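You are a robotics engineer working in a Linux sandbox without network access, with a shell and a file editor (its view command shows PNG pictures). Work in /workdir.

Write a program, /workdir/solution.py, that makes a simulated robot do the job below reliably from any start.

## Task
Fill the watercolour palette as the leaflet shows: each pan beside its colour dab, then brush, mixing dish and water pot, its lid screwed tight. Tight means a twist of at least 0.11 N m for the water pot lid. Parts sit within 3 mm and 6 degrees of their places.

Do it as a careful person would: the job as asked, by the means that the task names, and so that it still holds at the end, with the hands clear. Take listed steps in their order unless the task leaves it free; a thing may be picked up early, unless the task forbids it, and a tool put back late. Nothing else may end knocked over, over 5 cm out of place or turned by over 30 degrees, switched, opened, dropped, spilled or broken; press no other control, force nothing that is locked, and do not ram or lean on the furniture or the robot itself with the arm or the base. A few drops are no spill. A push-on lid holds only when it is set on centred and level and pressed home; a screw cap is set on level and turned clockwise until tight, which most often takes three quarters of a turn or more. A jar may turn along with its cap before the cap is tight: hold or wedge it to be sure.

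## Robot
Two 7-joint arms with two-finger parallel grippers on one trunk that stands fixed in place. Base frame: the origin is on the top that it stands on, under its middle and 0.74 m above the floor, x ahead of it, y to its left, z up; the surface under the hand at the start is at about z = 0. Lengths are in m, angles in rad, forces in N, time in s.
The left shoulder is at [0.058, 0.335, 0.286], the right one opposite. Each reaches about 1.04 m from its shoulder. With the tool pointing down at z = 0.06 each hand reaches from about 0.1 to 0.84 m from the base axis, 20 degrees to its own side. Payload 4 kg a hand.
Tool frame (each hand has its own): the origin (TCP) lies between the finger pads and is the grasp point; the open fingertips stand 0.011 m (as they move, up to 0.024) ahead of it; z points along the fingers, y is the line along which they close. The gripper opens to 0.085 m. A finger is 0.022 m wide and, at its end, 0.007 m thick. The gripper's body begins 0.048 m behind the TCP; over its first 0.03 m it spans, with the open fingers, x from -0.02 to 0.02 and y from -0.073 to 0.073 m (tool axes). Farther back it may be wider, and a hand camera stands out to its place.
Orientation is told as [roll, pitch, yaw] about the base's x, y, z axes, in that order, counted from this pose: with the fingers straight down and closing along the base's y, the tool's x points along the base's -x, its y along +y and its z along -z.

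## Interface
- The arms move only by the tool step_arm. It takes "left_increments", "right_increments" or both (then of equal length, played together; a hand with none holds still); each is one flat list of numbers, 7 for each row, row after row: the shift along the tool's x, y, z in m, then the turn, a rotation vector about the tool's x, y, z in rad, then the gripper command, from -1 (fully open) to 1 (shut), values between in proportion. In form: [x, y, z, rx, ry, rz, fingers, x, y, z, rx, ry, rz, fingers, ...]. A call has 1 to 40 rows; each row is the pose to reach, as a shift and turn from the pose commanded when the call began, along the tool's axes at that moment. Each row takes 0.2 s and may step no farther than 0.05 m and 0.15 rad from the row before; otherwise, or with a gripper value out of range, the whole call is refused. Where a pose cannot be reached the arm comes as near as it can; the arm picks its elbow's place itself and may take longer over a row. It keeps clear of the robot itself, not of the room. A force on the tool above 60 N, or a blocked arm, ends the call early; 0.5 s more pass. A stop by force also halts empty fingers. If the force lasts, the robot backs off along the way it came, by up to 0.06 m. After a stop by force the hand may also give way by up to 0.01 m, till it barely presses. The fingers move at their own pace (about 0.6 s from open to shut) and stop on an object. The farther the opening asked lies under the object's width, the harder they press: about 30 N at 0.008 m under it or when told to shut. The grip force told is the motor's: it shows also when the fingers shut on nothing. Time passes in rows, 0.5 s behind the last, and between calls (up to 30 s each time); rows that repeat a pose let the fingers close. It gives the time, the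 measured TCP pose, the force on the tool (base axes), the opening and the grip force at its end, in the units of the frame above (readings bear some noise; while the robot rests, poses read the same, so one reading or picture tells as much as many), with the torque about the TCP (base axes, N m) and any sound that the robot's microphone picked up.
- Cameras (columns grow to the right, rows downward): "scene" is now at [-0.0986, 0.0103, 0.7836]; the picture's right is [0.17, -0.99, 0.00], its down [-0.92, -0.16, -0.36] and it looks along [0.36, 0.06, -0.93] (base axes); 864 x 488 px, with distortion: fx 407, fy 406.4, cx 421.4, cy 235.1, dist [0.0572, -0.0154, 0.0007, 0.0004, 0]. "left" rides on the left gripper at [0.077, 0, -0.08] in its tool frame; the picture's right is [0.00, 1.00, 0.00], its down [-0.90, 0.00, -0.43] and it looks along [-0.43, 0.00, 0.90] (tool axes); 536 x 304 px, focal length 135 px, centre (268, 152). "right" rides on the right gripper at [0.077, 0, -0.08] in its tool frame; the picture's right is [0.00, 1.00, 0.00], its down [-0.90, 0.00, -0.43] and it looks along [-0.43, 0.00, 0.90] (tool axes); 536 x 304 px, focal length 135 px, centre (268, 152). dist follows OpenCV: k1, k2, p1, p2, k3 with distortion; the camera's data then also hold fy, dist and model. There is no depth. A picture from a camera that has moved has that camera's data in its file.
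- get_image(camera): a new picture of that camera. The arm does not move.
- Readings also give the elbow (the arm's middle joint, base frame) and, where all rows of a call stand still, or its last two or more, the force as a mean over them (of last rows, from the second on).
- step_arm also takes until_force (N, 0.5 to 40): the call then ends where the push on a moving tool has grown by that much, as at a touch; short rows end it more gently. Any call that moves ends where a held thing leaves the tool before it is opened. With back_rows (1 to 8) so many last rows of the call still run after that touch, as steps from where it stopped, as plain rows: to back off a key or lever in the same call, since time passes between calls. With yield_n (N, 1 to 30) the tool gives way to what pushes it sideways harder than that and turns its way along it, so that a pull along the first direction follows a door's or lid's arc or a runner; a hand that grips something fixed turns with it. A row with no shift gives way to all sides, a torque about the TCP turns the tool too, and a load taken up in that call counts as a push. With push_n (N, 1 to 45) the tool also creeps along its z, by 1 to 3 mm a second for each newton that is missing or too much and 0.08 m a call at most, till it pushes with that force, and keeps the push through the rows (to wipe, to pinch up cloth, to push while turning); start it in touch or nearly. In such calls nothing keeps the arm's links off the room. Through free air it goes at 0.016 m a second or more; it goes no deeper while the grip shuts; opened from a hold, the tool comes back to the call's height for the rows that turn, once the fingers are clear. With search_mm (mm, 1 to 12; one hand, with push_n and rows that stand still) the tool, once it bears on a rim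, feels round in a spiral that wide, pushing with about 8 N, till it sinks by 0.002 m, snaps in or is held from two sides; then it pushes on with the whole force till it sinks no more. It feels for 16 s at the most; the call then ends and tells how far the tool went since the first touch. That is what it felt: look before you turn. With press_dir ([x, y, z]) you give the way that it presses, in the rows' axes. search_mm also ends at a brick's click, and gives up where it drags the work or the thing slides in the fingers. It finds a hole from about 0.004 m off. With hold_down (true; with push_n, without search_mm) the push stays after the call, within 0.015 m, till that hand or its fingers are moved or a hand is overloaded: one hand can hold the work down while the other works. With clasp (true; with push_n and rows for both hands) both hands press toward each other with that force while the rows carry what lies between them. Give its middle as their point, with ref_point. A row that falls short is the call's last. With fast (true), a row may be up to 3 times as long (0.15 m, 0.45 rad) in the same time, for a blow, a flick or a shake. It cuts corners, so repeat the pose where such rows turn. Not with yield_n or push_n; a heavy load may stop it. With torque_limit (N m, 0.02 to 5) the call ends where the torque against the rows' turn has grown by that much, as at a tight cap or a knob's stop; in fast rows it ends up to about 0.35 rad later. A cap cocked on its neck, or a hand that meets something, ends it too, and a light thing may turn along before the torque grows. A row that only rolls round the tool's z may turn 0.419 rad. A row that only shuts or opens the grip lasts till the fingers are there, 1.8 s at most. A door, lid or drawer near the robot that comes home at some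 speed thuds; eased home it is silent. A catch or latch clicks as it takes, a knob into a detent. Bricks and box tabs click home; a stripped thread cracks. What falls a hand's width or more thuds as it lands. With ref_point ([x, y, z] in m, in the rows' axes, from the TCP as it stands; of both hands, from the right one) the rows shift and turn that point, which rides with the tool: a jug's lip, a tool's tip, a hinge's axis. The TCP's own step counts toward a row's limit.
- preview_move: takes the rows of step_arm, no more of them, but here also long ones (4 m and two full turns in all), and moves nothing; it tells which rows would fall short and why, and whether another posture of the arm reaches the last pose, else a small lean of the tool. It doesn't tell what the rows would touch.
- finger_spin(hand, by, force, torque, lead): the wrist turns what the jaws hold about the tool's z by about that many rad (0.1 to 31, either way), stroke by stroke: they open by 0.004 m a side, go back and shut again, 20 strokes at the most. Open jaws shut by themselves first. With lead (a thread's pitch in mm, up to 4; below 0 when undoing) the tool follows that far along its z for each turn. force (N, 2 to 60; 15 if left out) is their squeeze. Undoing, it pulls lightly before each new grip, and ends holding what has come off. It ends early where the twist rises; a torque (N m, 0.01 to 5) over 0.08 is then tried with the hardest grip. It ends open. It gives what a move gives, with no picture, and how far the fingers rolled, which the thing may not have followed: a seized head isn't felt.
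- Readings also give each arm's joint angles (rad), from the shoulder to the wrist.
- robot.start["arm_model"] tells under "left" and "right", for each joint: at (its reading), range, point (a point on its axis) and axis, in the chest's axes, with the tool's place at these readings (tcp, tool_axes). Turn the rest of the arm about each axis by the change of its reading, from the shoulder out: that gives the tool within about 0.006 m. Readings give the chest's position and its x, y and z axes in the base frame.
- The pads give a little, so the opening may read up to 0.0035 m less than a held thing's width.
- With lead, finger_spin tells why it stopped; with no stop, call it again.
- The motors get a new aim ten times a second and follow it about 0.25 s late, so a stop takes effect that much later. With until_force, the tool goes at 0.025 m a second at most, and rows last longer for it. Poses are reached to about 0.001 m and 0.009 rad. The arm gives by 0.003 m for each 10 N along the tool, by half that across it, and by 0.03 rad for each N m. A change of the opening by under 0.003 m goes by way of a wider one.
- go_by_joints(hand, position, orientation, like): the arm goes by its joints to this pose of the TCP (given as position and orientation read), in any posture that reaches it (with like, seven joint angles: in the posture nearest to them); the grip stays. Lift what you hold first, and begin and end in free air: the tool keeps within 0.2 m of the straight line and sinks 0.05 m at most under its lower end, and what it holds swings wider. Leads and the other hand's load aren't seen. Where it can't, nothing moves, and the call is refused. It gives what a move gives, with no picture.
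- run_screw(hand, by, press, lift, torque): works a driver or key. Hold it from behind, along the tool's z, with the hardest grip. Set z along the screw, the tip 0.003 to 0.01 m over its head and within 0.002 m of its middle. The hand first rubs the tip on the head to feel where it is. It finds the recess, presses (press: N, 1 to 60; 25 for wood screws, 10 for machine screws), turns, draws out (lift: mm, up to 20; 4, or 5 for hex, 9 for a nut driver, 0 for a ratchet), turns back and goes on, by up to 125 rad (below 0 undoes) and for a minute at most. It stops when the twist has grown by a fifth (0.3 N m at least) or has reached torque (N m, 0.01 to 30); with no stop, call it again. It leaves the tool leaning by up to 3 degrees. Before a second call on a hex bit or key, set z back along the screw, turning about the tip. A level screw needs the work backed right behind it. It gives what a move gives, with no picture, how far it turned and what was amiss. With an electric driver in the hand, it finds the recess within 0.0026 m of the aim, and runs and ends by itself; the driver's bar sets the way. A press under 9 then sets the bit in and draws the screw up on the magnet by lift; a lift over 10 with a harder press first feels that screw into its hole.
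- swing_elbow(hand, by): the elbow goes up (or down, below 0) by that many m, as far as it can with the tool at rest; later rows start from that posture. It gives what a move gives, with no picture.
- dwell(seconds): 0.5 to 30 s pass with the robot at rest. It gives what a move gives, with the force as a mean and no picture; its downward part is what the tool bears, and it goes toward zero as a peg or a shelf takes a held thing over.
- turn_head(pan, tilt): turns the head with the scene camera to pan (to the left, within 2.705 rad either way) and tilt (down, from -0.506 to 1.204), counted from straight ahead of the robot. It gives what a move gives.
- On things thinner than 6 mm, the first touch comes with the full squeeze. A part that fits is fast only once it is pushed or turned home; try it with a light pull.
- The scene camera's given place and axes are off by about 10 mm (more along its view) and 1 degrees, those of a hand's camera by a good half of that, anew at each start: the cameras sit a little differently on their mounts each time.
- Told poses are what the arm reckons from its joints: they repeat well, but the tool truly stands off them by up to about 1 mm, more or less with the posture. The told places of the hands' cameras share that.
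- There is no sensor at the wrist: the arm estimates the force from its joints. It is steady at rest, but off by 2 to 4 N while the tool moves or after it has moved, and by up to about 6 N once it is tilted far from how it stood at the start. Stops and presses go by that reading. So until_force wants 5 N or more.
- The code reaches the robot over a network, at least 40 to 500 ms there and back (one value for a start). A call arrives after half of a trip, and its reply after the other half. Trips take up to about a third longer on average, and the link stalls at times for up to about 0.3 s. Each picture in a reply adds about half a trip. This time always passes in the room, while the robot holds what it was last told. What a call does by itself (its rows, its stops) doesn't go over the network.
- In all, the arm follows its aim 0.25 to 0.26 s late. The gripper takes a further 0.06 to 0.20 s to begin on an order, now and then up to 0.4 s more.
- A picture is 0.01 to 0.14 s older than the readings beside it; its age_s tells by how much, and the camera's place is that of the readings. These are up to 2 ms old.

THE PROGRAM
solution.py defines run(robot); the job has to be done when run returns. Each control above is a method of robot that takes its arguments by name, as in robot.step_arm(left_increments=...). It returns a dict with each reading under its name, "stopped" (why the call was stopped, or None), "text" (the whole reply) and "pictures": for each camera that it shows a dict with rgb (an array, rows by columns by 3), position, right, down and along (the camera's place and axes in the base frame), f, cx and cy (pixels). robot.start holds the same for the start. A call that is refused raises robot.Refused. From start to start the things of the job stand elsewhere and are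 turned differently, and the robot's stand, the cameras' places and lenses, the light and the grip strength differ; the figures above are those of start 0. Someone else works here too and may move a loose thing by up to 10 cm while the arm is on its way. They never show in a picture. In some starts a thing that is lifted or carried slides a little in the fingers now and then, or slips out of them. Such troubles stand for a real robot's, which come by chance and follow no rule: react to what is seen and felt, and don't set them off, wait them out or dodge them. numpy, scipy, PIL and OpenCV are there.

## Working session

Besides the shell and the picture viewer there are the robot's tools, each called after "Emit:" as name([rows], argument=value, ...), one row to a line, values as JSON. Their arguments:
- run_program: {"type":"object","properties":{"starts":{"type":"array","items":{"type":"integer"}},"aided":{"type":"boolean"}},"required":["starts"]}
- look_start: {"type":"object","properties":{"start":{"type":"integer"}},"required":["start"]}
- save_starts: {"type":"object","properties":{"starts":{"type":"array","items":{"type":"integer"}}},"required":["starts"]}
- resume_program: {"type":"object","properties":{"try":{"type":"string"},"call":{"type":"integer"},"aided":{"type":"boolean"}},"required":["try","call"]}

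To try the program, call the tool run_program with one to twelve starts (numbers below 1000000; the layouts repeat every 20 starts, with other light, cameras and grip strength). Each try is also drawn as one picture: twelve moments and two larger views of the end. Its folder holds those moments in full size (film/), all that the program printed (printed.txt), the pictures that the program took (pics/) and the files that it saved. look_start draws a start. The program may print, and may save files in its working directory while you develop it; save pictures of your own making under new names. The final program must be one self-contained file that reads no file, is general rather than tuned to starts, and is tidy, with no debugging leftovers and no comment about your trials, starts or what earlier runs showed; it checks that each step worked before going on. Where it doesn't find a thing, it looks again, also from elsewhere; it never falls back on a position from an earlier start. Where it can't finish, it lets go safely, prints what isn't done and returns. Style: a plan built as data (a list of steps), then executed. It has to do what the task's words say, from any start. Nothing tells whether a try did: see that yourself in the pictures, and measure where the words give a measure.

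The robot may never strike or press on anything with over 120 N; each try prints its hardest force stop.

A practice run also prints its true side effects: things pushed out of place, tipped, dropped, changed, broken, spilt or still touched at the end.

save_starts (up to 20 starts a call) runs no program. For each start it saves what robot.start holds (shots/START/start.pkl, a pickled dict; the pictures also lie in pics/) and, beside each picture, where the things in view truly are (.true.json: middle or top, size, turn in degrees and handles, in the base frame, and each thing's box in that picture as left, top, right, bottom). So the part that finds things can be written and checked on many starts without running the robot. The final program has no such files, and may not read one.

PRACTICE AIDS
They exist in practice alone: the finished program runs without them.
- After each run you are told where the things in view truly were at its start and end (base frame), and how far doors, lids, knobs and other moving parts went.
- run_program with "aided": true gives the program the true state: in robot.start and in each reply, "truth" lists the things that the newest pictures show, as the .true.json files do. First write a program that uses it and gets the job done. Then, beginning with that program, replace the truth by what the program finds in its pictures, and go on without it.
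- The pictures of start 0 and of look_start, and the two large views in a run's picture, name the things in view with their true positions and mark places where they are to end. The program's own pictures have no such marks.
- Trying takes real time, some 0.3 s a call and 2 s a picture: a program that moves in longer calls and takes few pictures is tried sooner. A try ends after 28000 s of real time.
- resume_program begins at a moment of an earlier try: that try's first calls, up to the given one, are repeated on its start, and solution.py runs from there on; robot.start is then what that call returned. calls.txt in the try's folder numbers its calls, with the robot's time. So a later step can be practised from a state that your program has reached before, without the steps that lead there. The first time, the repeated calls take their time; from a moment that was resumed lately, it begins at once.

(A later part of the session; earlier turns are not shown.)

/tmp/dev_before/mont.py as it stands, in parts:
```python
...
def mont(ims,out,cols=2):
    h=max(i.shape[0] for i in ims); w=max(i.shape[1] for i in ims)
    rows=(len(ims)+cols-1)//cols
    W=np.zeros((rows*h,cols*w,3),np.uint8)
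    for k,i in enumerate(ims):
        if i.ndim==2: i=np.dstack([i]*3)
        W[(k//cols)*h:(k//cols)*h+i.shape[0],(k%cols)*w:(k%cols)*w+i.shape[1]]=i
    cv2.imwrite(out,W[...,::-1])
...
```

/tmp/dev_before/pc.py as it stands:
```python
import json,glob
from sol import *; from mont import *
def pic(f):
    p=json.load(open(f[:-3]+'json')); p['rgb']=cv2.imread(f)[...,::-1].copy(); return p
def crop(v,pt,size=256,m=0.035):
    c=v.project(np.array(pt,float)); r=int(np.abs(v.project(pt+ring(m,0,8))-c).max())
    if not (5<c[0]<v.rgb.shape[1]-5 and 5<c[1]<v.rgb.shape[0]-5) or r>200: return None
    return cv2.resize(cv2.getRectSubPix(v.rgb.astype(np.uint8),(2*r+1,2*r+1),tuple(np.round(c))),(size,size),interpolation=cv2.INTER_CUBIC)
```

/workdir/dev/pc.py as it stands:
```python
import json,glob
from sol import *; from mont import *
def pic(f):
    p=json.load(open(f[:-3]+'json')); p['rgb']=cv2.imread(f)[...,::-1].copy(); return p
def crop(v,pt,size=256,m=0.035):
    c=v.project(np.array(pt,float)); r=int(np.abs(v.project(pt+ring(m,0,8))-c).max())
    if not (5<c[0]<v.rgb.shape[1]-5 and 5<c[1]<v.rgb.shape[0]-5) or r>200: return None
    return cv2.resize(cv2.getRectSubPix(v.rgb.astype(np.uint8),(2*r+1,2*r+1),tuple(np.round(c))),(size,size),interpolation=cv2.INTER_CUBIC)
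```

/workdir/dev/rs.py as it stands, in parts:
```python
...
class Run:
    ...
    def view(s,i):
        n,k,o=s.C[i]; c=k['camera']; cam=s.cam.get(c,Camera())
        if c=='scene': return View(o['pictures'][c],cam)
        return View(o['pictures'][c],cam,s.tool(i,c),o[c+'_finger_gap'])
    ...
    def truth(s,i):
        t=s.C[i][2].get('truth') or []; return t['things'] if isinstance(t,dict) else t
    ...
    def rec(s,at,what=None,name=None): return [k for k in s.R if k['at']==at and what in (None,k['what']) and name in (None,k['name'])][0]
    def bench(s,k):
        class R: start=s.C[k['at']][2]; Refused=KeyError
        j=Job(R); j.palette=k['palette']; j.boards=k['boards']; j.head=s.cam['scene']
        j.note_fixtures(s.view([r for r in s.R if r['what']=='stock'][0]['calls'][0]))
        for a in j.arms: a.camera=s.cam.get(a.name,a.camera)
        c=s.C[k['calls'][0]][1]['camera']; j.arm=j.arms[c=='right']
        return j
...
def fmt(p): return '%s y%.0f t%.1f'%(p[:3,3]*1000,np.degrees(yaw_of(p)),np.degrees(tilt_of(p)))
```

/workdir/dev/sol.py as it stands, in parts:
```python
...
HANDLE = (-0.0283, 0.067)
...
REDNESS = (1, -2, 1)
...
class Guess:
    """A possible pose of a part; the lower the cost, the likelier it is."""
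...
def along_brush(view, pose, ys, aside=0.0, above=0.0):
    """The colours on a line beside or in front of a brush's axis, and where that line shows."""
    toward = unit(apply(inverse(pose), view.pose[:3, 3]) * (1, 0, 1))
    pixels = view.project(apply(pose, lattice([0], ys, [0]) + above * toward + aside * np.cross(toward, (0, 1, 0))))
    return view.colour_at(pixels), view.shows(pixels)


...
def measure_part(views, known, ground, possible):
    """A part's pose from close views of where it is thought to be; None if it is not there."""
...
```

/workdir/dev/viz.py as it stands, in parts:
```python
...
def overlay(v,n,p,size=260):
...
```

View /tmp/a.png

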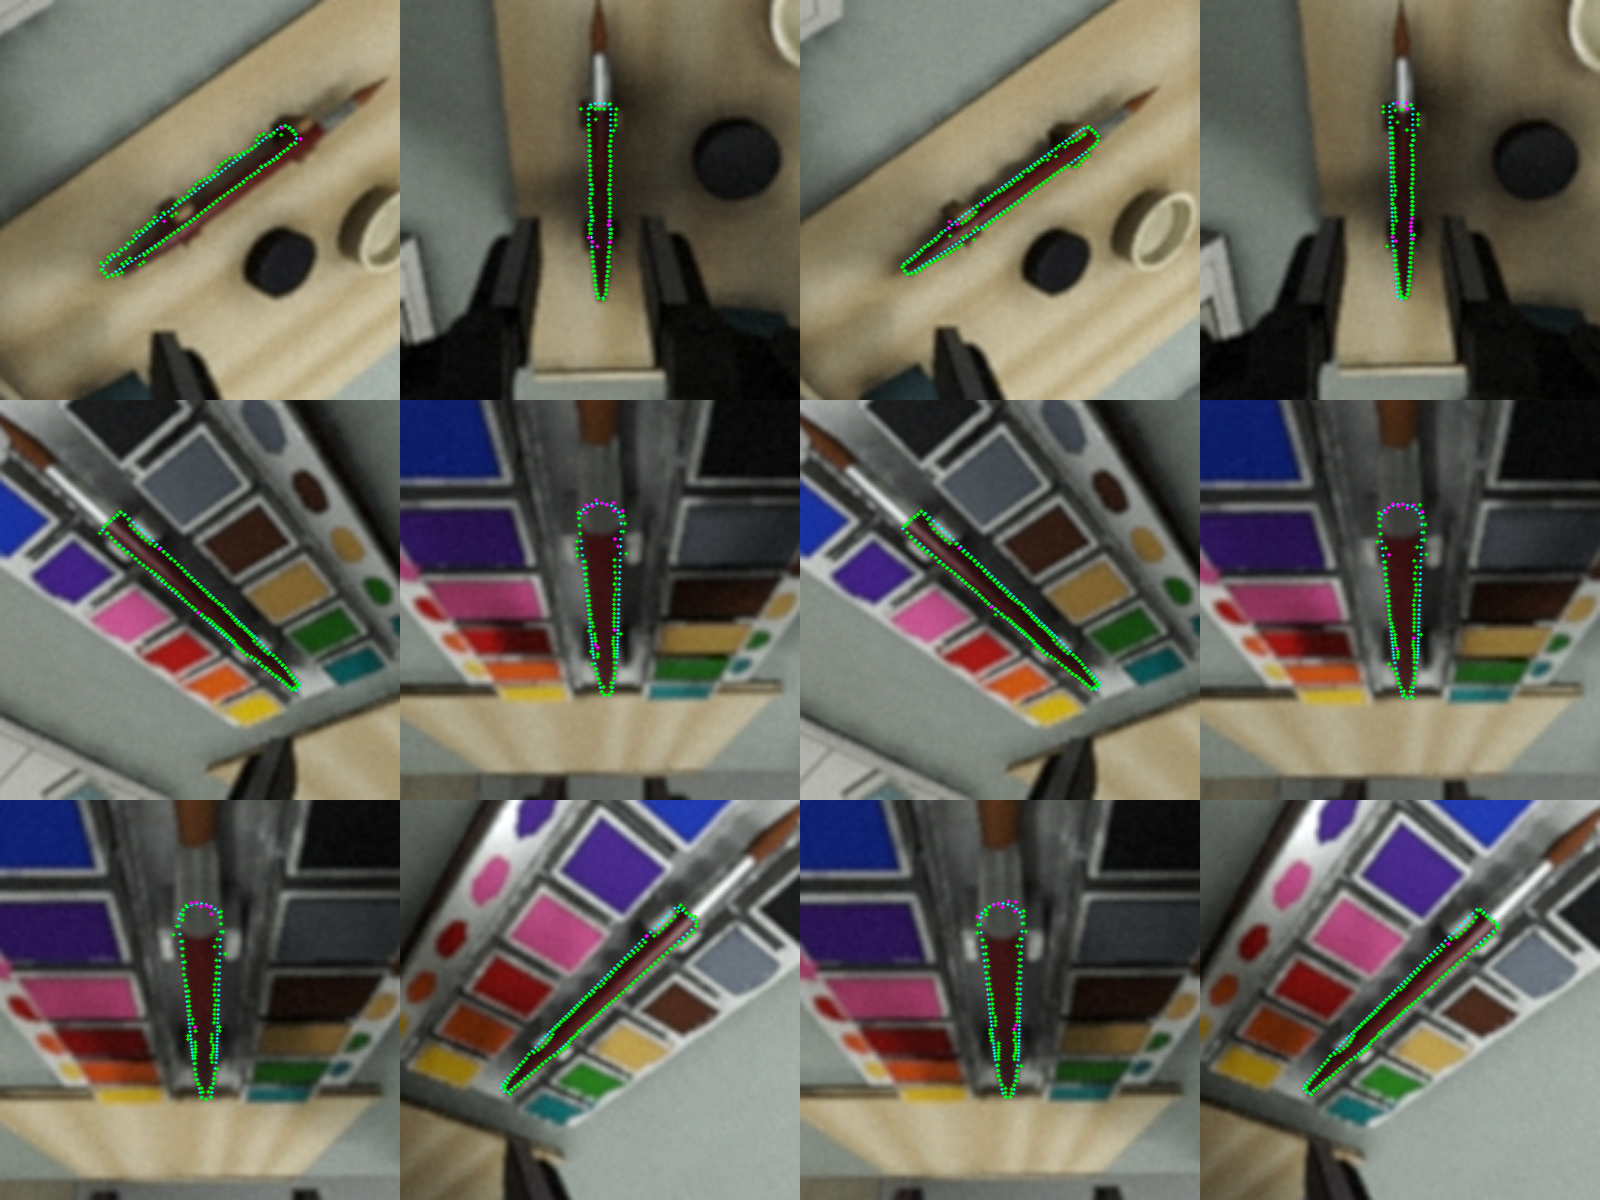

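```bash
cd /workdir/dev; cat p7*.py; sed -n '/^class Solid/,$p' p5*.py
```

```text
# ---------------------------------------------------------------- choosing grips and views

STEEPEST = np.cos(np.radians(63))
PICK_PLAYS = (0.014, 0.009, 0.005)
RELEASE_PLAYS = (0.006, 0.0035)
LOOK_OPENING = 0.05

# Places in the tool's frame that its camera sees past the fingers.
IN_SIGHT = np.array([(0.02, 0, 0), (0.11, 0, 0), (0.05, 0.07, 0), (0.05, -0.07, 0), (0.09, 0.06, 0), (0.09, -0.06, 0)])
CLOSE = np.concatenate([IN_SIGHT + UP * z for z in (0.06, 0.08, 0.11, 0.16)])
NEAR = np.concatenate([IN_SIGHT + UP * z for z in (0.09, 0.14)])
FAR = np.concatenate([IN_SIGHT + UP * z for z in (0.14, 0.2)])


@dataclass(eq=False)
class Grip:
    """The tool's pose in a part's frame."""
    tool: np.ndarray
    width: float
    cost: float


@dataclass(eq=False)
class Stance:
    """A tool pose at which a part is taken or left, with the fingers' opening there."""
    tool: np.ndarray
    opening: float
    cost: float


@dataclass(eq=False)
class Transfer:
    arm: Arm
    grip: Grip
    pick: Stance
    place: Stance
    cost: float
    final: bool


@functools.lru_cache(None)
def grips_of(kind):
    """All ways to grip a kind of part, the surest first."""
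    patch = lattice(np.linspace(-1, 1, 13) * kind.patch[0], [0], np.linspace(-1, 1, 17) * kind.patch[1])
    grips = []
    for hold, yaw in itertools.product(kind.holds, np.radians(range(0, 360 // kind.symmetry, 90))):
        side = flat(*hold, yaw)
        width = 2 * abs(side[:3, 1] @ kind.half)
        for pitch, shift, depth in itertools.product(np.radians(range(-165, 181, 15)), np.arange(-3, 4) * 0.003,
                                                     0.004 - 0.0015 * np.arange(8)):
            tips = frame(turn=(0, pitch, 0)) @ DOWN @ frame((shift, 0, depth))
            x, _, z = apply(inverse(tips), patch).T
            covered = (abs(x) < 0.0111) & (z < 0)
            if width < 0.05 and covered.mean() > 0.2:
                cost = (1.5 * (1 - covered.mean()) + 1.2 * abs(pitch) + 1.7 * (hold != kind.holds[0])
                        + 60 * abs(patch[covered, 0].mean()) + 20 * abs(shift))
                grips.append(Grip(side @ tips @ frame((0, 0, -fingertip(width))), width, cost))
    return sorted(grips, key=lambda grip: grip.cost)


def drawn_back(tool, by):
    """The tool moved up between the planes of its fingers."""
    return frame(by * unit(UP - tool[2, 1] * tool[:3, 1])) @ tool


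def best_stance(arm, room, tools, width, plays, start, limit=np.inf):
    """The easiest of these tool poses that is clear and costs less than the limit, or None."""
    tools = [tool for tool in tools if -tool[2, 2] > STEEPEST]
    costs = [arm.strain(tool) + 1.5 * (1 + tool[2, 2]) + 0.6 * np.tanh(arm.effort(start, tool)) for tool in tools]
    best = None
    for index in np.argsort(costs):
        tool = tools[index]
        for rank, play in enumerate(plays):
            cost = costs[index] + 0.35 * rank
            if cost >= limit:
                break
            gaps = room.hand_gaps(tool, width + play, width)
            cost += 0.7 * room.crowding(gaps)
            if gaps.min() > 0 and cost < limit and all(
                    room.hand_gaps(drawn_back(tool, by), width + play).min() > 0 for by in (0.015, 0.05)):
                best, limit = Stance(tool, width + play, cost), cost
    return best


def plan_transfer(rooms, grips, poses, goals, final):
    """The best way to take a part from one of its equal poses to one of the goals, or None."""
    best, limit = None, np.inf
    for grip in grips:
        picks, places = (np.array(some) @ grip.tool for some in (poses, goals))
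        if max(picks[:, 2, 2].min(), places[:, 2, 2].min()) > -STEEPEST:
            continue
        for arm, room in rooms.items():
            pick = best_stance(arm, room, picks, grip.width, PICK_PLAYS, arm.aim, limit - grip.cost)
            place = pick and best_stance(arm, room, places, grip.width, RELEASE_PLAYS, pick.tool,
                                         limit - grip.cost - pick.cost)
            if place:
                limit = grip.cost + pick.cost + place.cost
                best = Transfer(arm, grip, pick, place, limit, final)
        if grip.cost > limit or (best and grip.cost > best.grip.cost + 1):
            break
    return best


def resting(kind, spot, rest):
    """Poses of a part that lies on a spot, turned all ways."""
    return [flat(*spot, yaw) @ raised(rest, -kind.bottom(rest)) for yaw in np.radians(range(0, 360, 30))]


def plan_detour(rooms, kind, pose, spots, last_grip):
    """A transfer to a free spot that leaves a part fit for its last grip, nearer to upright, or handy for that."""
    def plan(poses, goals):
        return plan_transfer(rooms, grips_of(kind), poses, goals, False) if goals else None

    def better(spot):
        if tilt_of(pose) > 2.2:
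            return resting(kind, spot, frame(turn=ON_SIDE if kind is PAN else ON_END))
        return [goal for goal in resting(kind, spot, frame())
                if any(arm.strain(equal @ last_grip.tool) < 1 for arm in rooms for equal in kind.equals(goal))]

    for spot in spots:
        transfer = plan(kind.equals(pose), better(spot))
        if transfer:
            return transfer
    for spot in spots if tilt_of(pose) > TIPPED else []:
        lying = resting(kind, spot, frame(turn=levelled(pose)[:3, :3]))
        onward = plan([equal for one in lying for equal in kind.equals(one)], better(spot))
        transfer = onward and plan(kind.equals(pose), kind.equals(onward.pick.tool @ inverse(onward.grip.tool)))
        if transfer:
            return transfer
    return None


def eye_of(tool):
    return apply(tool, CAMERA_IN_TOOL[:3, 3])


def unseen(tool, points):
    """The share of the points that the hand's camera would have out of its picture or behind the fingers."""
    seen = apply(inverse(tool @ CAMERA_IN_TOOL), points)
    x, y = (seen[:, :2] / np.maximum(seen[:, 2:], 1e-3)).T
    return np.mean((abs(x) > 1.6) | (abs(y) > 0.95) | (y > 0.08) & (abs(x) > 0.17))


def vantage(arm, room, point, offsets, wish):
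    """A tool pose that has the point in sight at one of the offsets; wish(tool, ray) adds to its cost."""
    leans = [(0, 0, 0), *ring(0.35, 0, 4), *ring(0.75, 0, 4)]
    options = []
    for yaw, lean in itertools.product(yaw_of(arm.aim @ DOWN) + np.radians(range(0, 360, 30)), leans):
        turned = flat(*point, yaw) @ frame(turn=lean) @ DOWN
        for offset in offsets:
            tool = frame(apply(turned, np.negative(offset)), turned[:3, :3])
            sight = eye_of(tool) - point
            if 0.6 < unit(sight)[2] < 0.975:
                cost = arm.strain(tool) + 0.6 * np.linalg.norm(lean) + 8 * np.linalg.norm(sight)
                if cost < np.inf:
                    options.append((cost + arm.effort(arm.aim, tool) + wish(tool, unit(sight)), tool))
    for _, tool in sorted(options, key=lambda option: option[0]):
        gaps = room.hand_gaps(tool, LOOK_OPENING)
        if gaps.min() > 0.015 and not room.crowding(gaps) and not room.hides(eye_of(tool), point, 0.03):
            return tool
    raise Setback("there is no room to look from")


class Solid:
    """A box or an upright cylinder; berth is the room that one would like to leave round it."""
    pose: np.ndarray
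    half: tuple
    round: bool = False
    berth: float = 0.0


class Room:
    """A set of solids to keep clear of."""

    def __init__(self, solids):
        self.into = np.array([inverse(s.pose) for s in solids])
        self.half = np.array([s.half for s in solids])
        self.round = np.array([s.round for s in solids])
        self.berth = np.array([s.berth for s in solids])

    def distances(self, points, which=slice(None)):
        """Distance from each solid to each point, below zero inside."""
        into, half, round_ = self.into[which], self.half[which], self.round[which]
        local = abs(points @ into[:, :3, :3].transpose(0, 2, 1) + into[:, None, :3, 3])
        local[round_, :, 0] = np.hypot(local[round_, :, 0], local[round_, :, 1])
        local[round_, :, 1] = 0
        beyond = local - half[:, None]
        return np.linalg.norm(np.maximum(beyond, 0), axis=-1) + np.minimum(beyond.max(-1), 0)

    def gaps(self, points):
        """Least distance from each solid to a cluster of points; exact where it is small."""
        middle = points.mean(0, keepdims=True)
        gaps = self.distances(middle)[:, 0] - np.linalg.norm(points - middle, axis=1).max()
        close = gaps < 0.03
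        gaps[close] = self.distances(points, close).min(1)
        return gaps

    def hand_gaps(self, tool, opening, closing_to=None):
        """Least distance from each solid to a hand, with an allowance for all but its fingertips."""
        tips, *rest = hand_points(round(opening, 4), round(closing_to or opening, 4))
        return np.min([self.gaps(apply(tool, tips))] + [self.gaps(apply(tool, p)) - 0.004 for p in rest], 0)

    def crowding(self, gaps):
        return np.maximum(1 - gaps / (self.berth + 1e-6), 0).max()

    def hides(self, eye, point, ahead=0.02):
        line = np.linspace(point + unit(eye - point) * ahead, eye + unit(point - eye) * 0.03, 60)
        return self.distances(line).min() < 0


@functools.lru_cache(None)
def hand_points(opening, closing_to):
    """Points on a hand's surface in the tool's frame: fingertips, linkage, camera and wrist."""
    tip, half = fingertip(opening), opening / 2

    def paired(xs, ys, zs):
        return lattice(xs, np.r_[ys, np.negative(ys)], zs)

    across = np.linspace(-0.011, 0.011, 5)
    tips = np.r_[paired(across, [half, half + 0.007], tip - np.array([0, 0.005, 0.011, 0.018])),
                 paired(across, [closing_to / 2 + 0.001, closing_to / 2 + 0.005], [fingertip(closing_to)])]
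    links = np.r_[paired([-0.011, 0, 0.011], [half + 0.004, half + 0.012], [tip - 0.026, tip - 0.036]),
                  paired([-0.018, 0, 0.018], [half + 0.01, half + 0.026], [tip - 0.048]),
                  paired([-0.02, 0.02], [0.01, 0.035, min(half + 0.05, 0.073)], [-0.048, -0.063, -0.078])]
    camera = np.r_[lattice([0.055, 0.075, 0.095], [-0.022, 0, 0.022], [-0.073, -0.11]),
                   lattice([0.085], [-0.05, 0, 0.05], [-0.15, -0.19])]
    wrist = np.concatenate([ring(0.045 if z > -0.24 else 0.06, z, 10) for z in np.arange(-0.085, -0.37, -0.035)])
    return tips, links, camera, wrist


def rod(start, end, radius):
    axis = unit(end - start)
    side = unit(np.cross(axis, (0.8, 0.6, 0.01)))
    pose = frame((start + end) / 2, np.c_[side, np.cross(axis, side), axis])
    return Solid(pose, (radius, radius, np.linalg.norm(end - start) / 2 + radius / 2), True, 0.02)


def palette_solids(palette):
    def block(x, y, half_x, half_y, top, **more):
        return Solid(palette @ flat(x, y, 0), (half_x, half_y, top), **more)

    return [block(0, -0.037, 0.069, 0.114, FLOOR + 0.001),
            *(block(x, 0, 0.018, 0.071, FLOOR + 0.0043) for x in (-ROW, ROW)),
            *(block(0, y, 0.007, 0.004, FLOOR + 0.0145, berth=0.004) for y in (0.026, -0.0325)),
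            block(ROW, SEATS_Y, 0.0225, 0.0225, FLOOR + 0.011),
            block(-ROW, SEATS_Y, 0.0265, 0.0265, FLOOR + 0.0058, round=True)]


def board_solids(board):
    return [Solid(board, (0.122, 0.127, BOARD_TOP + 0.001)),
            *(Solid(board @ flat(0, y, 0), (0.122, 0.0045, 0.0104)) for y in (-0.123, 0.123))]


def leaflet_solids(leaflet):
    """The sheet and the stand behind it."""
    return [Solid(leaflet @ LEAFLET_LEAN @ frame((0.02, 0, 0.15)), (0.025, 0.216, 0.155), berth=0.02),
            Solid(leaflet @ frame((0.16, 0, 0)), (0.04, 0.21, 0.2), berth=0.02)]


def wall_solids(wall):
    """The wall, and the door handle that stands out from it beside the table."""
    return [Solid(wall @ frame((0.2, 0, 0)), (0.215, 1.5, 1.5), berth=0.04),
            Solid(wall @ frame((0, 0.7, 0.3)), (0.08, 0.22, 0.1), berth=0.04)]


def part_solids(name, pose):
    if name == "pot":
        return [Solid(pose @ frame((0, 0, -0.003)), (0.018, 0.018, 0.015), berth=0.006),
                Solid(pose, (0.014, 0.014, 0.018), True)]
    return [Solid(pose, KINDS[name].half, KINDS[name].round, 0.006)]
```

```bash
cd /workdir/dev; cat p6*.py
```

```text
# ---------------------------------------------------------------- the arms

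DOWN = frame(turn=np.diag([-1.0, 1.0, -1.0]))
UPPER_ARM, FOREARM, HAND = 0.4208, 0.3143, 0.3095
FULL_OPENING = 0.085
TOUCH = 6.5
TRAVEL_HEIGHT = 0.08
HOME_POSTURE = [-1.07, 0.1, 0.0, 1.89, 0.0, 1.16, 1.6]


class Setback(Exception):
    """An attempt did not go as planned."""


class Cramped(Setback):
    """Other things leave the fingers no room."""


class Arm:
    def __init__(self, robot, name, side):
        self.robot, self.name, self.side = robot, name, side
        self.shoulder = np.array([0.06, 0.33 * side, 0.286])
        self.home = flat(0.22, 0.62 * side, 0.27, np.radians(150) * side) @ DOWN
        self.camera = Camera()
        self.opening = FULL_OPENING
        self.spoilt = []
        self.read(robot.start)
        self.aim = self.pose

    def read(self, reply):
        turn = Rotation.from_euler("xyz", reply[self.name + "_orientation"]).as_matrix()
        self.pose = frame(reply[self.name + "_position"], turn) @ DOWN
        self.gap = reply[self.name + "_finger_gap"]
        self.elbow = np.array(reply[self.name + "_elbow"])
        self.joints = np.array(reply[self.name + "_joint angles"])

    def solids(self, whole):
        """The arm's column, and if asked its moving links too."""
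        chain = [self.shoulder * (1, 1, 0), self.shoulder]
        if whole:
            chain += [self.elbow, *apply(self.pose, [(0, 0, -HAND), (0.02, 0, -0.01)])]
        return [rod(a, b, radius) for a, b, radius in zip(chain, chain[1:], (0.05, 0.065, 0.06, 0.08))]

    def to_wrist(self, pose):
        return pose[:3, 3] - HAND * pose[:3, 2] - self.shoulder

    def bearing(self, pose):
        x, y, _ = self.to_wrist(pose)
        return np.arctan2(y, x)

    def twist(self, pose):
        """The hand's turn from the middle of the last joint's range."""
        return wrap(yaw_of(pose @ DOWN) - self.bearing(pose) - np.pi)

    def present_twist(self):
        by_joint = -self.side * (self.joints[4] + self.joints[6])
        return by_joint + wrap(self.twist(self.aim) - by_joint)

    def strain(self, pose):
        """How awkward a tool pose is for this arm; infinite where it is out of reach."""
        wrist = self.to_wrist(pose)
        reach, twist, bearing = np.linalg.norm(wrist), abs(self.twist(pose)), self.side * self.bearing(pose)
        if not (0.256 < np.hypot(*wrist[:2]) and reach < 0.715 and twist < 2.45 and -1.5 < bearing < 2.1):
            return np.inf
        if np.hypot(*(wrist + (0, 2 * self.shoulder[1], 0))[:2]) < 0.19:
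            return np.inf
        slope = np.arcsin(wrist[2] / reach) - np.arccos(
            (reach ** 2 + FOREARM ** 2 - UPPER_ARM ** 2) / (2 * reach * FOREARM))
        outward, upward = unit(wrist[:2]) @ pose[:2, 2], pose[2, 2]
        bend = outward * np.sin(slope) - upward * np.cos(slope)
        if bend < 0 or outward * np.cos(slope) + upward * np.sin(slope) < np.cos(1.9):
            return np.inf
        failures = sum(steps_between(pose, other, 0.035) < 1.5 for other in self.spoilt)
        return 10 * max(0, 0.3 - reach, reach - 0.62) + 0.6 * max(0, twist - 1.6) + 3 * max(0, 0.25 - bend) + failures

    def effort(self, start, goal):
        """A measure of the way between two poses."""
        return (np.linalg.norm(goal[:3, 3] - start[:3, 3]) + 0.2 * abs(self.twist(goal) - self.twist(start))
                + 0.2 * np.linalg.norm(goal[:3, 2] - start[:3, 2]))

    def swing(self, start, goal, stride):
        """Poses from start to goal that keep the wrist off the shoulder and off its stop."""
        ends = []
        for pose, twist in ((start, self.present_twist()), (goal, self.twist(goal))):
            lean = turn_of(flat(0, 0, 0, -self.bearing(pose)) @ pose @ DOWN @ flat(0, 0, 0, -twist - np.pi))
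            ends.append(np.r_[self.bearing(pose), np.hypot(*self.to_wrist(pose)[:2]), pose[2, 3], twist, lean])
        sweep = min(abs(ends[1][0] - ends[0][0]), 3) + 1e-6
        poses = []
        for share in np.linspace(0, 1, 160)[1:]:
            bearing, radius, z, twist, *lean = ends[0] + share * (ends[1] - ends[0])
            chord = np.sin(sweep) / (np.sin(sweep * (1 - share)) / ends[0][1] + np.sin(sweep * share) / ends[1][1])
            easy = 0.31 + 0.25 * np.linalg.norm(lean) + 0.6 * max(0, z - 0.17)
            wrist = flat(*self.shoulder, bearing) @ frame((max(chord, min(radius, easy)), 0, 0), lean)
            pose = wrist @ flat(0, 0, -HAND, twist + np.pi) @ DOWN
            poses.append(raised(pose, z - pose[2, 3]))
        lengths = np.cumsum([steps_between(a, b, stride) for a, b in zip([start] + poses, poses)])
        marks = np.linspace(0, lengths[-1], int(lengths[-1] * 1.15) + 2)[1:-1]
        return [poses[i] for i in np.searchsorted(lengths, marks)] + [goal]

    def rows(self, poses, stride):
        rows, last = [], self.aim
        for pose in poses:
            count = max(1, int(np.ceil(steps_between(last, pose, stride))))
            for share in np.arange(1, count + 1) / count:
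                step = inverse(self.aim) @ blend(last, pose, share)
                rows.append([*step[:3, 3], *turn_of(step), 1 - 2 * self.opening / FULL_OPENING])
            last = pose
        return rows

    def follow(self, poses, stride=0.045, **options):
        """Move through the poses; gives why the move was stopped, or None."""
        poses = list(poses)
        while poses:
            count = min(len(poses), 18)
            while count > 1 and len(self.rows(poses[:count], stride)) > 20:
                count -= 1
            batch, poses = poses[:count], poses[count:]
            numbers = [float(x) for row in self.rows(batch, stride) for x in row]
            reply = self.robot.step_arm(**{self.name + "_increments": numbers}, **options)
            self.read(reply)
            if reply["stopped"] or steps_between(self.pose, batch[-1], 0.008) > 0.5:
                self.aim = self.pose
                return reply["stopped"] or "the hand fell short"
            self.aim = blend(batch[-1], self.pose, 0.3)
        return None

    def move(self, *poses, stride=0.045):
        stopped = self.follow(poses, stride)
        if stopped:
            raise Setback(stopped)

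    def feel(self, pose):
        """Move gently toward a pose; tells whether a touch, felt twice, stopped the hand short of it."""
        return all(self.follow([pose], until_force=TOUCH) and steps_between(self.pose, pose, short) > 1
                   for short in (0.004, 0.002))

    def set_opening(self, opening):
        self.opening = float(np.clip(opening, 0, FULL_OPENING))
        self.follow([self.aim] * 3)

    def travel(self, goal, room, opening=None, load=None):
        """Go up, across and down to a pose, as low as is clear; load: points of a held part."""
        stride = 0.04 if load is None else 0.03
        routes = []
        for height in TRAVEL_HEIGHT + np.array([0, 0.012, 0.025, 0.04, 0.07, 0.1, 0.15, 0.19]):
            start, end = (raised(pose, max(0, height - pose[2, 3])) for pose in (self.aim, goal))
            route = [start, *self.swing(start, end, stride)]
            gap = min(min(room.hand_gaps(pose, max(self.gap, opening or 0)).min(),
                          1 if load is None else room.gaps(apply(pose, load)).min()) for pose in route)
            routes.append((gap - 0.05 * height, route))
            if gap >= 0.012:
                break
        _, route = max(routes, key=lambda route: route[0])
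        try:
            if opening is not None:
                if route[0][2, 3] > self.aim[2, 3] + 0.015:
                    self.move(route[0], stride=stride)
                self.opening = opening
            self.move(*route, goal, goal)
        except Setback:
            self.spoilt.append(goal)
            raise

    def tangled(self):
        """Whether the shoulder or the wrist has turned over."""
        return self.joints[1] < 0 or abs(self.joints[4]) > 1.6 or self.joints[5] < -0.6

    def change_posture(self, pose):
        """Go by the joints to a pose, in a posture like that at home; tells whether there was a way."""
        angles = Rotation.from_matrix((pose @ DOWN)[:3, :3]).as_euler("xyz")
        try:
            self.read(self.robot.go_by_joints(hand=self.name, position=pose[:3, 3].tolist(),
                                              orientation=angles.tolist(), like=HOME_POSTURE))
        except self.robot.Refused:
            return False
        self.aim = self.pose
        return True

    def untangle(self):
        """At home, take the posture that leaves all joints room; a wrist turns over only when straight."""
        if (self.tangled() or abs(self.joints - HOME_POSTURE).max() > 1.2) and not self.change_posture(self.home):
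            wrist = apply(self.aim, (0, 0, -HAND))
            self.move(frame(wrist, 0.9 * unit(np.cross(wrist - self.shoulder, UP))) @ frame(-wrist) @ self.aim)
            self.change_posture(self.aim)
            self.move(self.home)

    def look(self):
        picture = self.robot.get_image(camera=self.name)["pictures"][self.name]
        return View(picture, self.camera, self.pose, self.gap)

    def spin(self, by, **options):
        """Turn what lies between the fingers; gives how far they rolled and why they stopped."""
        reply = self.robot.finger_spin(hand=self.name, by=by, **options)
        self.read(reply)
        self.aim, self.opening = self.pose, min(self.gap, FULL_OPENING)
        return abs(reply["fingers rolled"]), reply["stopped"] or ""


def steps_between(a, b, stride):
    """How many rows it takes from one pose to another."""
    turn = np.arccos(np.clip((np.sum(a[:3, :3] * b[:3, :3]) - 1) / 2, -1, 1))
    return max(np.linalg.norm(b[:3, 3] - a[:3, 3]) / stride, turn / 0.135)
```

```bash
cd /workdir/dev; grep -n "ochre" ../runs/023_start114/printed.txt | cut -c1-170 | head -60; cat t_plan.py; cat > t_red.py <<'E'
from rs import *
import glob,os
def red(v,p):
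    c,s=along_brush(v,p,np.linspace(*HANDLE,40)); x=c@REDNESS/(c.sum(1)+.05); return np.median(x[s>0]) if s.any() else np.nan
out=[]
for d in sorted(glob.glob('../runs/02[23]_*'))+sorted(glob.glob('../runs/017_*')):
    if not os.path.exists(d+'/shots.pkl'): continue
    r=Run(os.path.basename(d)); o=[]
    for k in r.R:
        if k['what']=='measure' and k['name']=='brush' and k['result']:
            o+=['%.2f'%red(r.view(c),k['result'][0]) for c in k['calls']]
    print(r.name,*o)
E
./py t_red.py
```

```text
4:  [34 75s] stock 16.5s lid(409,-197)1.0 teal(357,255)1.1 brown(170,-280)1.1 dish(387,-286)1.2 green(433,221)1.4 pink(357,328)1.4 red(197,-123)1.5 grey(345,383)1.5 blue(
67:  [214 405s] measure ochre NONE at [195.6 286.6   9.5] y81 t89.9| err [ 0.6 -0.4 -0.5] y1 true t90
68:  [214 405s] stock 0.4s ochre(387,415)4.4 MISSING
69:put ochre: it is not where it was thought to be
70:  [215 407s] plan ochre left w30 lean19/0 play14 c0.8/1.8  0.4s
71:  [219 414s] measure ochre NONE at [387.  414.9  14.7] y-175 t19.2| err [ 2.  28.9  2.7] y-17 true t0
73:  [219 414s] stock 0.5s ochre(341,166)3.9 MISSING
74:put ochre: it is not where it was thought to be
75:  [220 417s] plan ochre left w30 lean0/0 play14 c1.1/2.0  1.1s
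76:  [224 426s] measure ochre [343.  165.   29.2] y1 t23.4 c0.48  | err [ 2.  21.   5.2] y1 true t0
78:  [224 426s] stock 0.7s  MISSING ochre
79:put ochre: it is not where it was thought to be
80:  [228 437s] stock 1.0s  MISSING ochre
81:  [230 445s] stock 0.3s  MISSING ochre
82:  [234 456s] stock 0.3s  MISSING ochre
83:  [239 472s] stock 0.2s  MISSING ochre
84:  [243 483s] stock 0.3s  MISSING ochre
85:  [246 489s] stock 0.2s ochre(344,383)5.4 MISSING
86:  [250 494s] measure ochre [344.9 382.8  11.3] y-91 t1.0 c0.09  | err [-0.1 -0.2 -0.7] y0 true t0
89:  [250 494s] stock 0.4s ochre(308,431)5.4 MISSING
90:  [254 502s] measure ochre NONE at [307.8 430.8  16.4] y180 t41.3| err [-37.2  47.8   4.4] y1 true t0
91:  [254 502s] stock 0.4s ochre(310,235)3.6 MISSING
92:  [259 510s] measure ochre NONE at [309.8 234.9  13.6] y5 t18.3| err [ 30.8  90.9 -10.4] y5 true t0
93:  [259 510s] stock 0.5s  MISSING ochre
94:  [261 515s] stock 0.3s  MISSING ochre
95:  [266 530s] stock 0.3s  MISSING ochre
96:  [270 542s] stock 0.2s  MISSING ochre
97:  [273 550s] stock 0.3s  MISSING ochre
98:  [275 553s] stock 0.2s  MISSING ochre
99:  [278 560s] stock 0.2s  MISSING ochre
100:  [283 574s] stock 0.6s  MISSING ochre
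101:  [289 589s] measure ochre NONE at [ 370.3 -305.1   15.5] y152 t89.7| err [200.3 -24.1   9.5] y40 true t0
103:  [289 589s] stock 0.6s ochre(347,316)5.1 MISSING
104:  [294 602s] measure ochre NONE at [346.6 316.4   9.8] y-85 t0.3| err [  1.6 -66.6  -2.2] y6 true t0
106:  [294 602s] stock 0.5s  MISSING ochre
107:  [299 613s] measure ochre NONE at [ 392.5 -280.3   12.1] y147 t0.4| err [222.5   0.7   6.1] y35 true t0
108:  [299 613s] stock 0.3s ochre(315,-434)5.3 MISSING
109:  [304 623s] measure ochre NONE at [ 315.  -433.7    6.1] y37 t0.2| err [ 145.  -152.7    0.1] y15 true t0
110:  [304 623s] stock 0.3s  MISSING ochre
111:  [309 630s] measure ochre NONE at [ 380.5 -291.5   12. ] y-94 t179.1| err [210.5 -10.5   6. ] y-26 true t0
113:  [309 630s] stock 0.6s  MISSING ochre
114:  [316 652s] measure ochre [195.  286.1   8.7] y79 t91.2 c0.18 white | err [ 0.  -0.9 -1.3] y-1 true t90
115:  [320 658s] measure ochre [194.9 286.1   8.5] y-96 t87.8 c0.24 white | err [-0.1 -0.9 -1.5] y4 true t90
117:  [320 658s] plan ochre left w30 lean30/30 play14 c3.2/4.1 STAGE 4.4s
118:  [335 691s] measure ochre [349.8 254.3  14.9] y-40 t84.3 c0.17 white | err [-0.2 -0.7 -1.1] y13 true t90
119:  [335 691s] plan ochre left w30 lean45/45 play14 c2.3/4.0 STAGE 1.6s
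120:  [345 713s] plan ochre left w30 lean0/0 play14 c0.8/1.5  0.4s
121:  [349 719s] measure ochre [350.5 254.4  11.8] y120 t2.7 c0.01  | err [ 0.5 -0.6 -0.2] y0 true t0
122:  [349 719s] plan ochre left w30 lean0/0 play14 c0.8/1.4  0.2s
123:  [356 731s] held ochre [ 1.4 -0.1  0. ] [-0.2 -0.8  0. ] m0.82 prior | err [-0.2  0.1  0.3] y0 true t0
124:  [356 731s] load ochre | err [-0.2 -0.5 -0.4] y0 true t0
126:  [364 741s] measure ochre [278.8  97.8  23. ] y-0 t1.8 c0.00  | err [-0.2 -0.2 -1. ] y-0 true t0
162:  [486 908s] measure ochre [279.   98.   23.3] y-0 t1.6 c0.02  | err [ 0.   0.  -0.7] y-0 true t0
207:  [573 1097s] measure ochre [278.6  97.7  23. ] y0 t1.5 c0.01  | err [-0.4 -0.3 -1. ] y0 true t0
from t_col import *; import sys
SC=pickle.load(open('scenes.pkl','rb'))
class R: pass
def tp(n,t): return flat(*t['centre'],np.radians(t['yaw']+90))
def bench(s):
    d,v,P=SC[s]; r=R(); r.start=d; j=Job(r); j.palette=P; j.head=v.camera; j.note_fixtures(v); return j,v
if __name__=='__main__':
  for s in map(int,sys.argv[1:]):
    j,v=bench(s)
    try: T=truth(s)
    except AssertionError: print(s,'no truth'); continue
    t=time.time(); j.take_stock(v,5.5)
    print('START',s,len(j.boards),'stock %.1fs'%(time.time()-t),' '.join('%s:%.1f/%s'%(n,g.cost,'%.0f'%(1000*np.linalg.norm(g.pose[:2,3]-T[n]['centre'][:2])) if n in T else '?') for n,g in j.loose.items()),'MISSING',[n for n in KINDS if n not in j.loose])
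    for a in j.arms: a.aim=a.pose=a.home; a.elbow=a.shoulder+[0,0.1*a.side,.4]
    j.loose={n:Guess(n,tp(n,t),0) for n,t in T.items()}
    out=[]
    for st in PLAN:
        if st[0]!='put': continue
        n=st[1]
        for k in range(3):
            if n not in j.loose: break
            t=time.time()
            try: tr=j.plan(n,False)
            except Setback as e: out.append(f'{n} FAIL {j.loose[n].pose[:2,3]}'); break
            lean=np.degrees(np.arccos(min(1,-tr.pick.tool[2,2])))
            if lean>1 or not tr.final or time.time()-t>1 or tr.cost>2: out.append('%s@%s %s w%.0f lean%.0f play%.0f c%.1f/%.1f %s %.1fs'%(n,j.loose[n].pose[:2,3],tr.arm.name[0],tr.grip.width*1000,lean,(tr.pick.opening-tr.grip.width)*1000,tr.grip.cost,tr.cost,'' if tr.final else 'STAGE',time.time()-t))
            for a in j.arms: a.aim=a.home
            tr.arm.aim=tr.place.tool; j.arm=tr.arm
            if tr.final: break
            j.loose[n].pose=tr.place.tool@inverse(tr.grip.tool)
        j.loose.pop(n,None); j.placed.add(n)
    print('   '+'\n   '.join(out))
022_start102 0.28 0.30 0.36 0.36 0.18 0.38
022_start103 0.30 0.26 0.33 0.32 0.18 0.37
022_start104 0.27 0.31 0.36 0.38 0.17 0.40
022_start105 0.33 0.33 0.35 0.38 0.23 0.37
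022_start106 0.28 0.32 0.35 0.36 0.19 0.40
022_start107 0.25 0.27 0.32 0.35 0.20 0.36
022_start108 0.20 0.28 0.35 0.29 0.20 0.36 0.36 0.44
022_start109 0.25 0.30 0.38 0.37 0.17 0.39
022_start110 0.29 0.25 0.32 0.33 0.19 0.37
022_start111 0.26 0.31 0.35 0.35 0.19 0.38
022_start112 0.29 0.28 0.23 0.31
022_start113 0.29 0.27 0.25 0.26 0.21 0.39
023_start112 0.28 0.28 0.23 0.31 0.20 0.38 0.32 0.23
023_start114 0.22 0.27 0.32 0.31 0.20 0.35
023_start115 0.26 0.31 0.34 0.35 0.20 0.31
023_start116 0.31 0.28 0.35 0.37 0.20 0.38 0.31 0.40
023_start117 0.29 0.20 0.29 0.25 0.34 0.39 0.21 0.40
023_start118 0.36 0.31 0.24 0.35 0.20 0.40
023_start119 0.04 0.27 0.34 0.29 0.30 0.33 0.31 0.28 0.22 0.34 0.32 0.21 0.34 0.21
023_start120 0.30 0.30 0.36 0.36 0.18 0.37
023_start121 0.31 0.25 0.21 0.29 0.19 0.37 0.25 0.23
023_start132 0.33 0.32 0.24 0.24 0.22 0.37
023_start133 0.30 0.26 0.21 0.29 0.20 0.38 0.31 0.23
023_start152 0.28 0.24 0.21 0.28 0.19 0.40
017_start101 0.37 0.26 0.22 0.30 0.22 0.39
017_start51 0.30 0.30 0.35 0.37 0.20 0.38
017_start55 0.25 0.28 0.38 0.35 0.22 0.31 0.22 0.33
017_start57 0.28 0.20 0.27 0.21 0.34 0.36 0.21 0.36
017_start59 0.33 0.28 0.31 0.31 0.21 0.38
017_start60 0.26 0.29 0.34 0.36 0.20 0.36
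017_start62 0.26 0.30 0.37 0.32 0.20 0.39
017_start63 0.32 0.30 0.38 0.40 0.21 0.40
017_start72 0.35 0.31 0.22 0.33 0.21 0.38 0.32 0.23
017_start74 0.30 0.29 0.36 0.36 0.20 0.40
017_start84 0.31 0.27 0.32 0.33 0.20 0.33
017_start93 0.28 0.30 0.26 0.23 0.21 0.39
```

```bash
cd /workdir/dev; sed -n 4p ../runs/023_start114/printed.txt; grep -n "true t[5-9][0-9]" ../runs/023_start114/printed.txt | head -5 | cut -c1-150; cat > t_o114.py <<'E'
from rs import *
import sol
r=Run('023_start114'); ims=[]
print([ (t['centre'],t['tilt']) for t in r.truth(r.shots[0]) if t['name']=='paint pan' and t['tilt']>10])
of=sol.fit_part
def fp(views,name,pose,spread,search,held=False):
    p,m=of(views,name,pose,spread,search,held); print('   fit',fmt(pose),'->',fmt(p),'m%.2f'%m,[round(float(of([v],name,p,spread*0+1e-6,0)[1]),2) for v in views]); return p,m
sol.fit_part=fp
for at in (214,316):
    k=r.rec(at,'measure','ochre'); j=r.bench(k); vs=[r.view(c) for c in k['calls']]
    g=measure_part(vs,Guess('ochre',k['pose'],0),j.ground,j.possible); print(at,g and fmt(g.pose))
    ims+=[overlay(v,'ochre',g.pose if g else k['pose'],400) for v in vs]
mont(ims,'/tmp/a.png',4)
E
./py t_o114.py
```

```text
  [34 75s] stock 16.5s lid(409,-197)1.0 teal(357,255)1.1 brown(170,-280)1.1 dish(387,-286)1.2 green(433,221)1.4 pink(357,328)1.4 red(197,-123)1.5 grey(345,383)1.5 blue(349,-405)1.6 black(386,386)1.7 pot(410,-118)1.7 purple(269,429)2.0 yellow(508,321)2.0 orange(246,238)2.5 brush(469,-222)2.9 ochre(196,287)3.6 MISSING
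67:  [214 405s] measure ochre NONE at [195.6 286.6   9.5] y81 t89.9| err [ 0.6 -0.4 -0.5] y1 true t90
114:  [316 652s] measure ochre [195.  286.1   8.7] y79 t91.2 c0.18 white | err [ 0.  -0.9 -1.3] y-1 true t90
115:  [320 658s] measure ochre [194.9 286.1   8.5] y-96 t87.8 c0.24 white | err [-0.1 -0.9 -1.5] y4 true t90
116:  [320 658s] measure grey NONE at [190.8 285.7   6. ] y78 t0.0| err [-4.2 -1.3 -4. ] y-2 true t90
118:  [335 691s] measure ochre [349.8 254.3  14.9] y-40 t84.3 c0.17 white | err [-0.2 -0.7 -1.1] y13 true t90
[([0.195, 0.287, 0.01], 90)]
   fit [195.6 286.6   9.5] y81 t89.9 -> [195.1 287.3   9.2] y80 t91.5 m0.80 [0.98, 0.83]
   fit [195.1 287.3   9.2] y80 t91.5 -> [195.1 287.3   9.2] y80 t91.7 m0.71 [0.98, 0.77]
   fit [195.3 288.3   9.5] y84 t90.0 -> [195.1 287.3   9.2] y80 t91.7 m0.71 [1.0, 0.74]
   fit [195.1 287.3   9.2] y80 t91.7 -> [195.1 287.3   9.2] y80 t91.8 m0.71 [1.0, 0.77]
   fit [192.4 287.3  13.8] y180 t143.2 -> [191.8 292.1  14.7] y-176 t143.6 m0.24 [0.25, 0.6]
   fit [191.8 292.1  14.7] y-176 t143.6 -> [192.2 292.9  14.2] y-167 t143.9 m0.22 [0.21, 0.64]
   fit [194.3 284.5  10.3] y-96 t146.1 -> [195.4 287.4   9.4] y-84 t153.8 m0.48 [0.67, 0.58]
   fit [195.4 287.4   9.4] y-84 t153.8 -> [195.6 287.9   9.3] y-87 t155.2 m0.53 [0.64, 0.59]
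   fit [188.9 299.7  15. ] y168 t90.0 -> [191.  300.2  11.7] y171 t89.3 m0.15 [0.15, 0.83]
   fit [191.  300.2  11.7] y171 t89.3 -> [191.2 300.1  11.6] y171 t89.8 m0.14 [0.14, 0.83]
   fit [194.4 286.2   9.5] y78 t90.0 -> [195.1 287.3   9.2] y80 t91.7 m0.71 [1.0, 0.77]
   fit [195.1 287.3   9.2] y80 t91.7 -> [195.1 287.3   9.2] y80 t91.8 m0.71 [0.98, 0.77]
   fit [193.6 290.1   8.9] y-96 t20.1 -> [196.6 289.6   5.6] y-99 t25.7 m0.13 [0.11, 0.42]
   fit [196.6 289.6   5.6] y-99 t25.7 -> [197.  289.4   5.8] y-100 t30.2 m0.12 [0.12, 0.42]
   fit [197.3 287.   13.8] y0 t143.2 -> [199.8 293.2  14.3] y-0 t146.4 m0.42 [0.51, 0.38]
   fit [199.8 293.2  14.3] y-0 t146.4 -> [199.3 293.2  13.7] y14 t146.1 m0.29 [0.57, 0.28]
   fit [190.1 292.4   6. ] y84 t0.0 -> [185.9 292.7   5.4] y76 t6.2 m0.09 [0.08, 0.54]
   fit [185.9 292.7   5.4] y76 t6.2 -> [185.3 292.9   5.7] y76 t8.2 m0.09 [0.09, 0.54]
214 None
   fit [192.5 306.9  14.6] y172 t89.8 -> [190.6 302.9  12.2] y169 t88.1 m0.31 [0.32, 0.76]
   fit [190.6 302.9  12.2] y169 t88.1 -> [190.4 302.8  12.2] y169 t87.5 m0.31 [0.31, 0.76]
   fit [195.9 286.7   9.5] y78 t90.0 -> [195.  286.1   8.7] y79 t91.2 m0.97 [0.99, 0.97]
   fit [195.2 288.2   9.5] y84 t90.0 -> [195.  286.1   8.6] y79 t91.4 m0.94 [0.99, 0.94]
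   fit [190.6 281.8   6. ] y0 t180.0 -> [193.5 289.7  16.2] y68 t173.4 m0.47 [0.57, 0.52]
   fit [193.5 289.7  16.2] y68 t173.4 -> [192.8 289.7  16.5] y76 t168.4 m0.50 [0.51, 0.61]
   fit [188.8 301.2  15. ] y168 t90.0 -> [190.7 301.4  12. ] y170 t88.8 m0.33 [0.31, 0.85]
   fit [190.7 301.4  12. ] y170 t88.8 -> [190.9 302.7  12.1] y168 t88.9 m0.31 [0.3, 0.76]
   fit [190.7 281.9   6. ] y-102 t0.0 -> [191.1 275.4  -5.8] y-105 t10.2 m0.21 [0.19, 0.54]
   fit [191.1 275.4  -5.8] y-105 t10.2 -> [191.8 276.6  -6. ] y-106 t13.8 m0.19 [0.18, 0.5]
   fit [196.  283.1  10.3] y78 t146.1 -> [200.3 288.   16.8] y65 t153.8 m0.56 [0.71, 0.56]
   fit [200.3 288.   16.8] y65 t153.8 -> [200.4 287.9  16.8] y64 t153.5 m0.50 [0.72, 0.53]
   fit [194.2 283.5  10.3] y-90 t146.1 -> [195.2 284.5   9.2] y-82 t158.0 m0.59 [0.59, 0.77]
   fit [195.2 284.5   9.2] y-82 t158.0 -> [195.4 284.6   9.2] y-82 t159.1 m0.61 [0.6, 0.78]
   fit [192.3 287.5  13.8] y174 t143.2 -> [194.7 288.1   9.8] y-166 t145.3 m0.43 [0.42, 0.58]
   fit [194.7 288.1   9.8] y-166 t145.3 -> [194.7 288.1  10. ] y-163 t144.3 m0.42 [0.4, 0.45]
316 [195.  286.1   8.7] y79 t91.2
```

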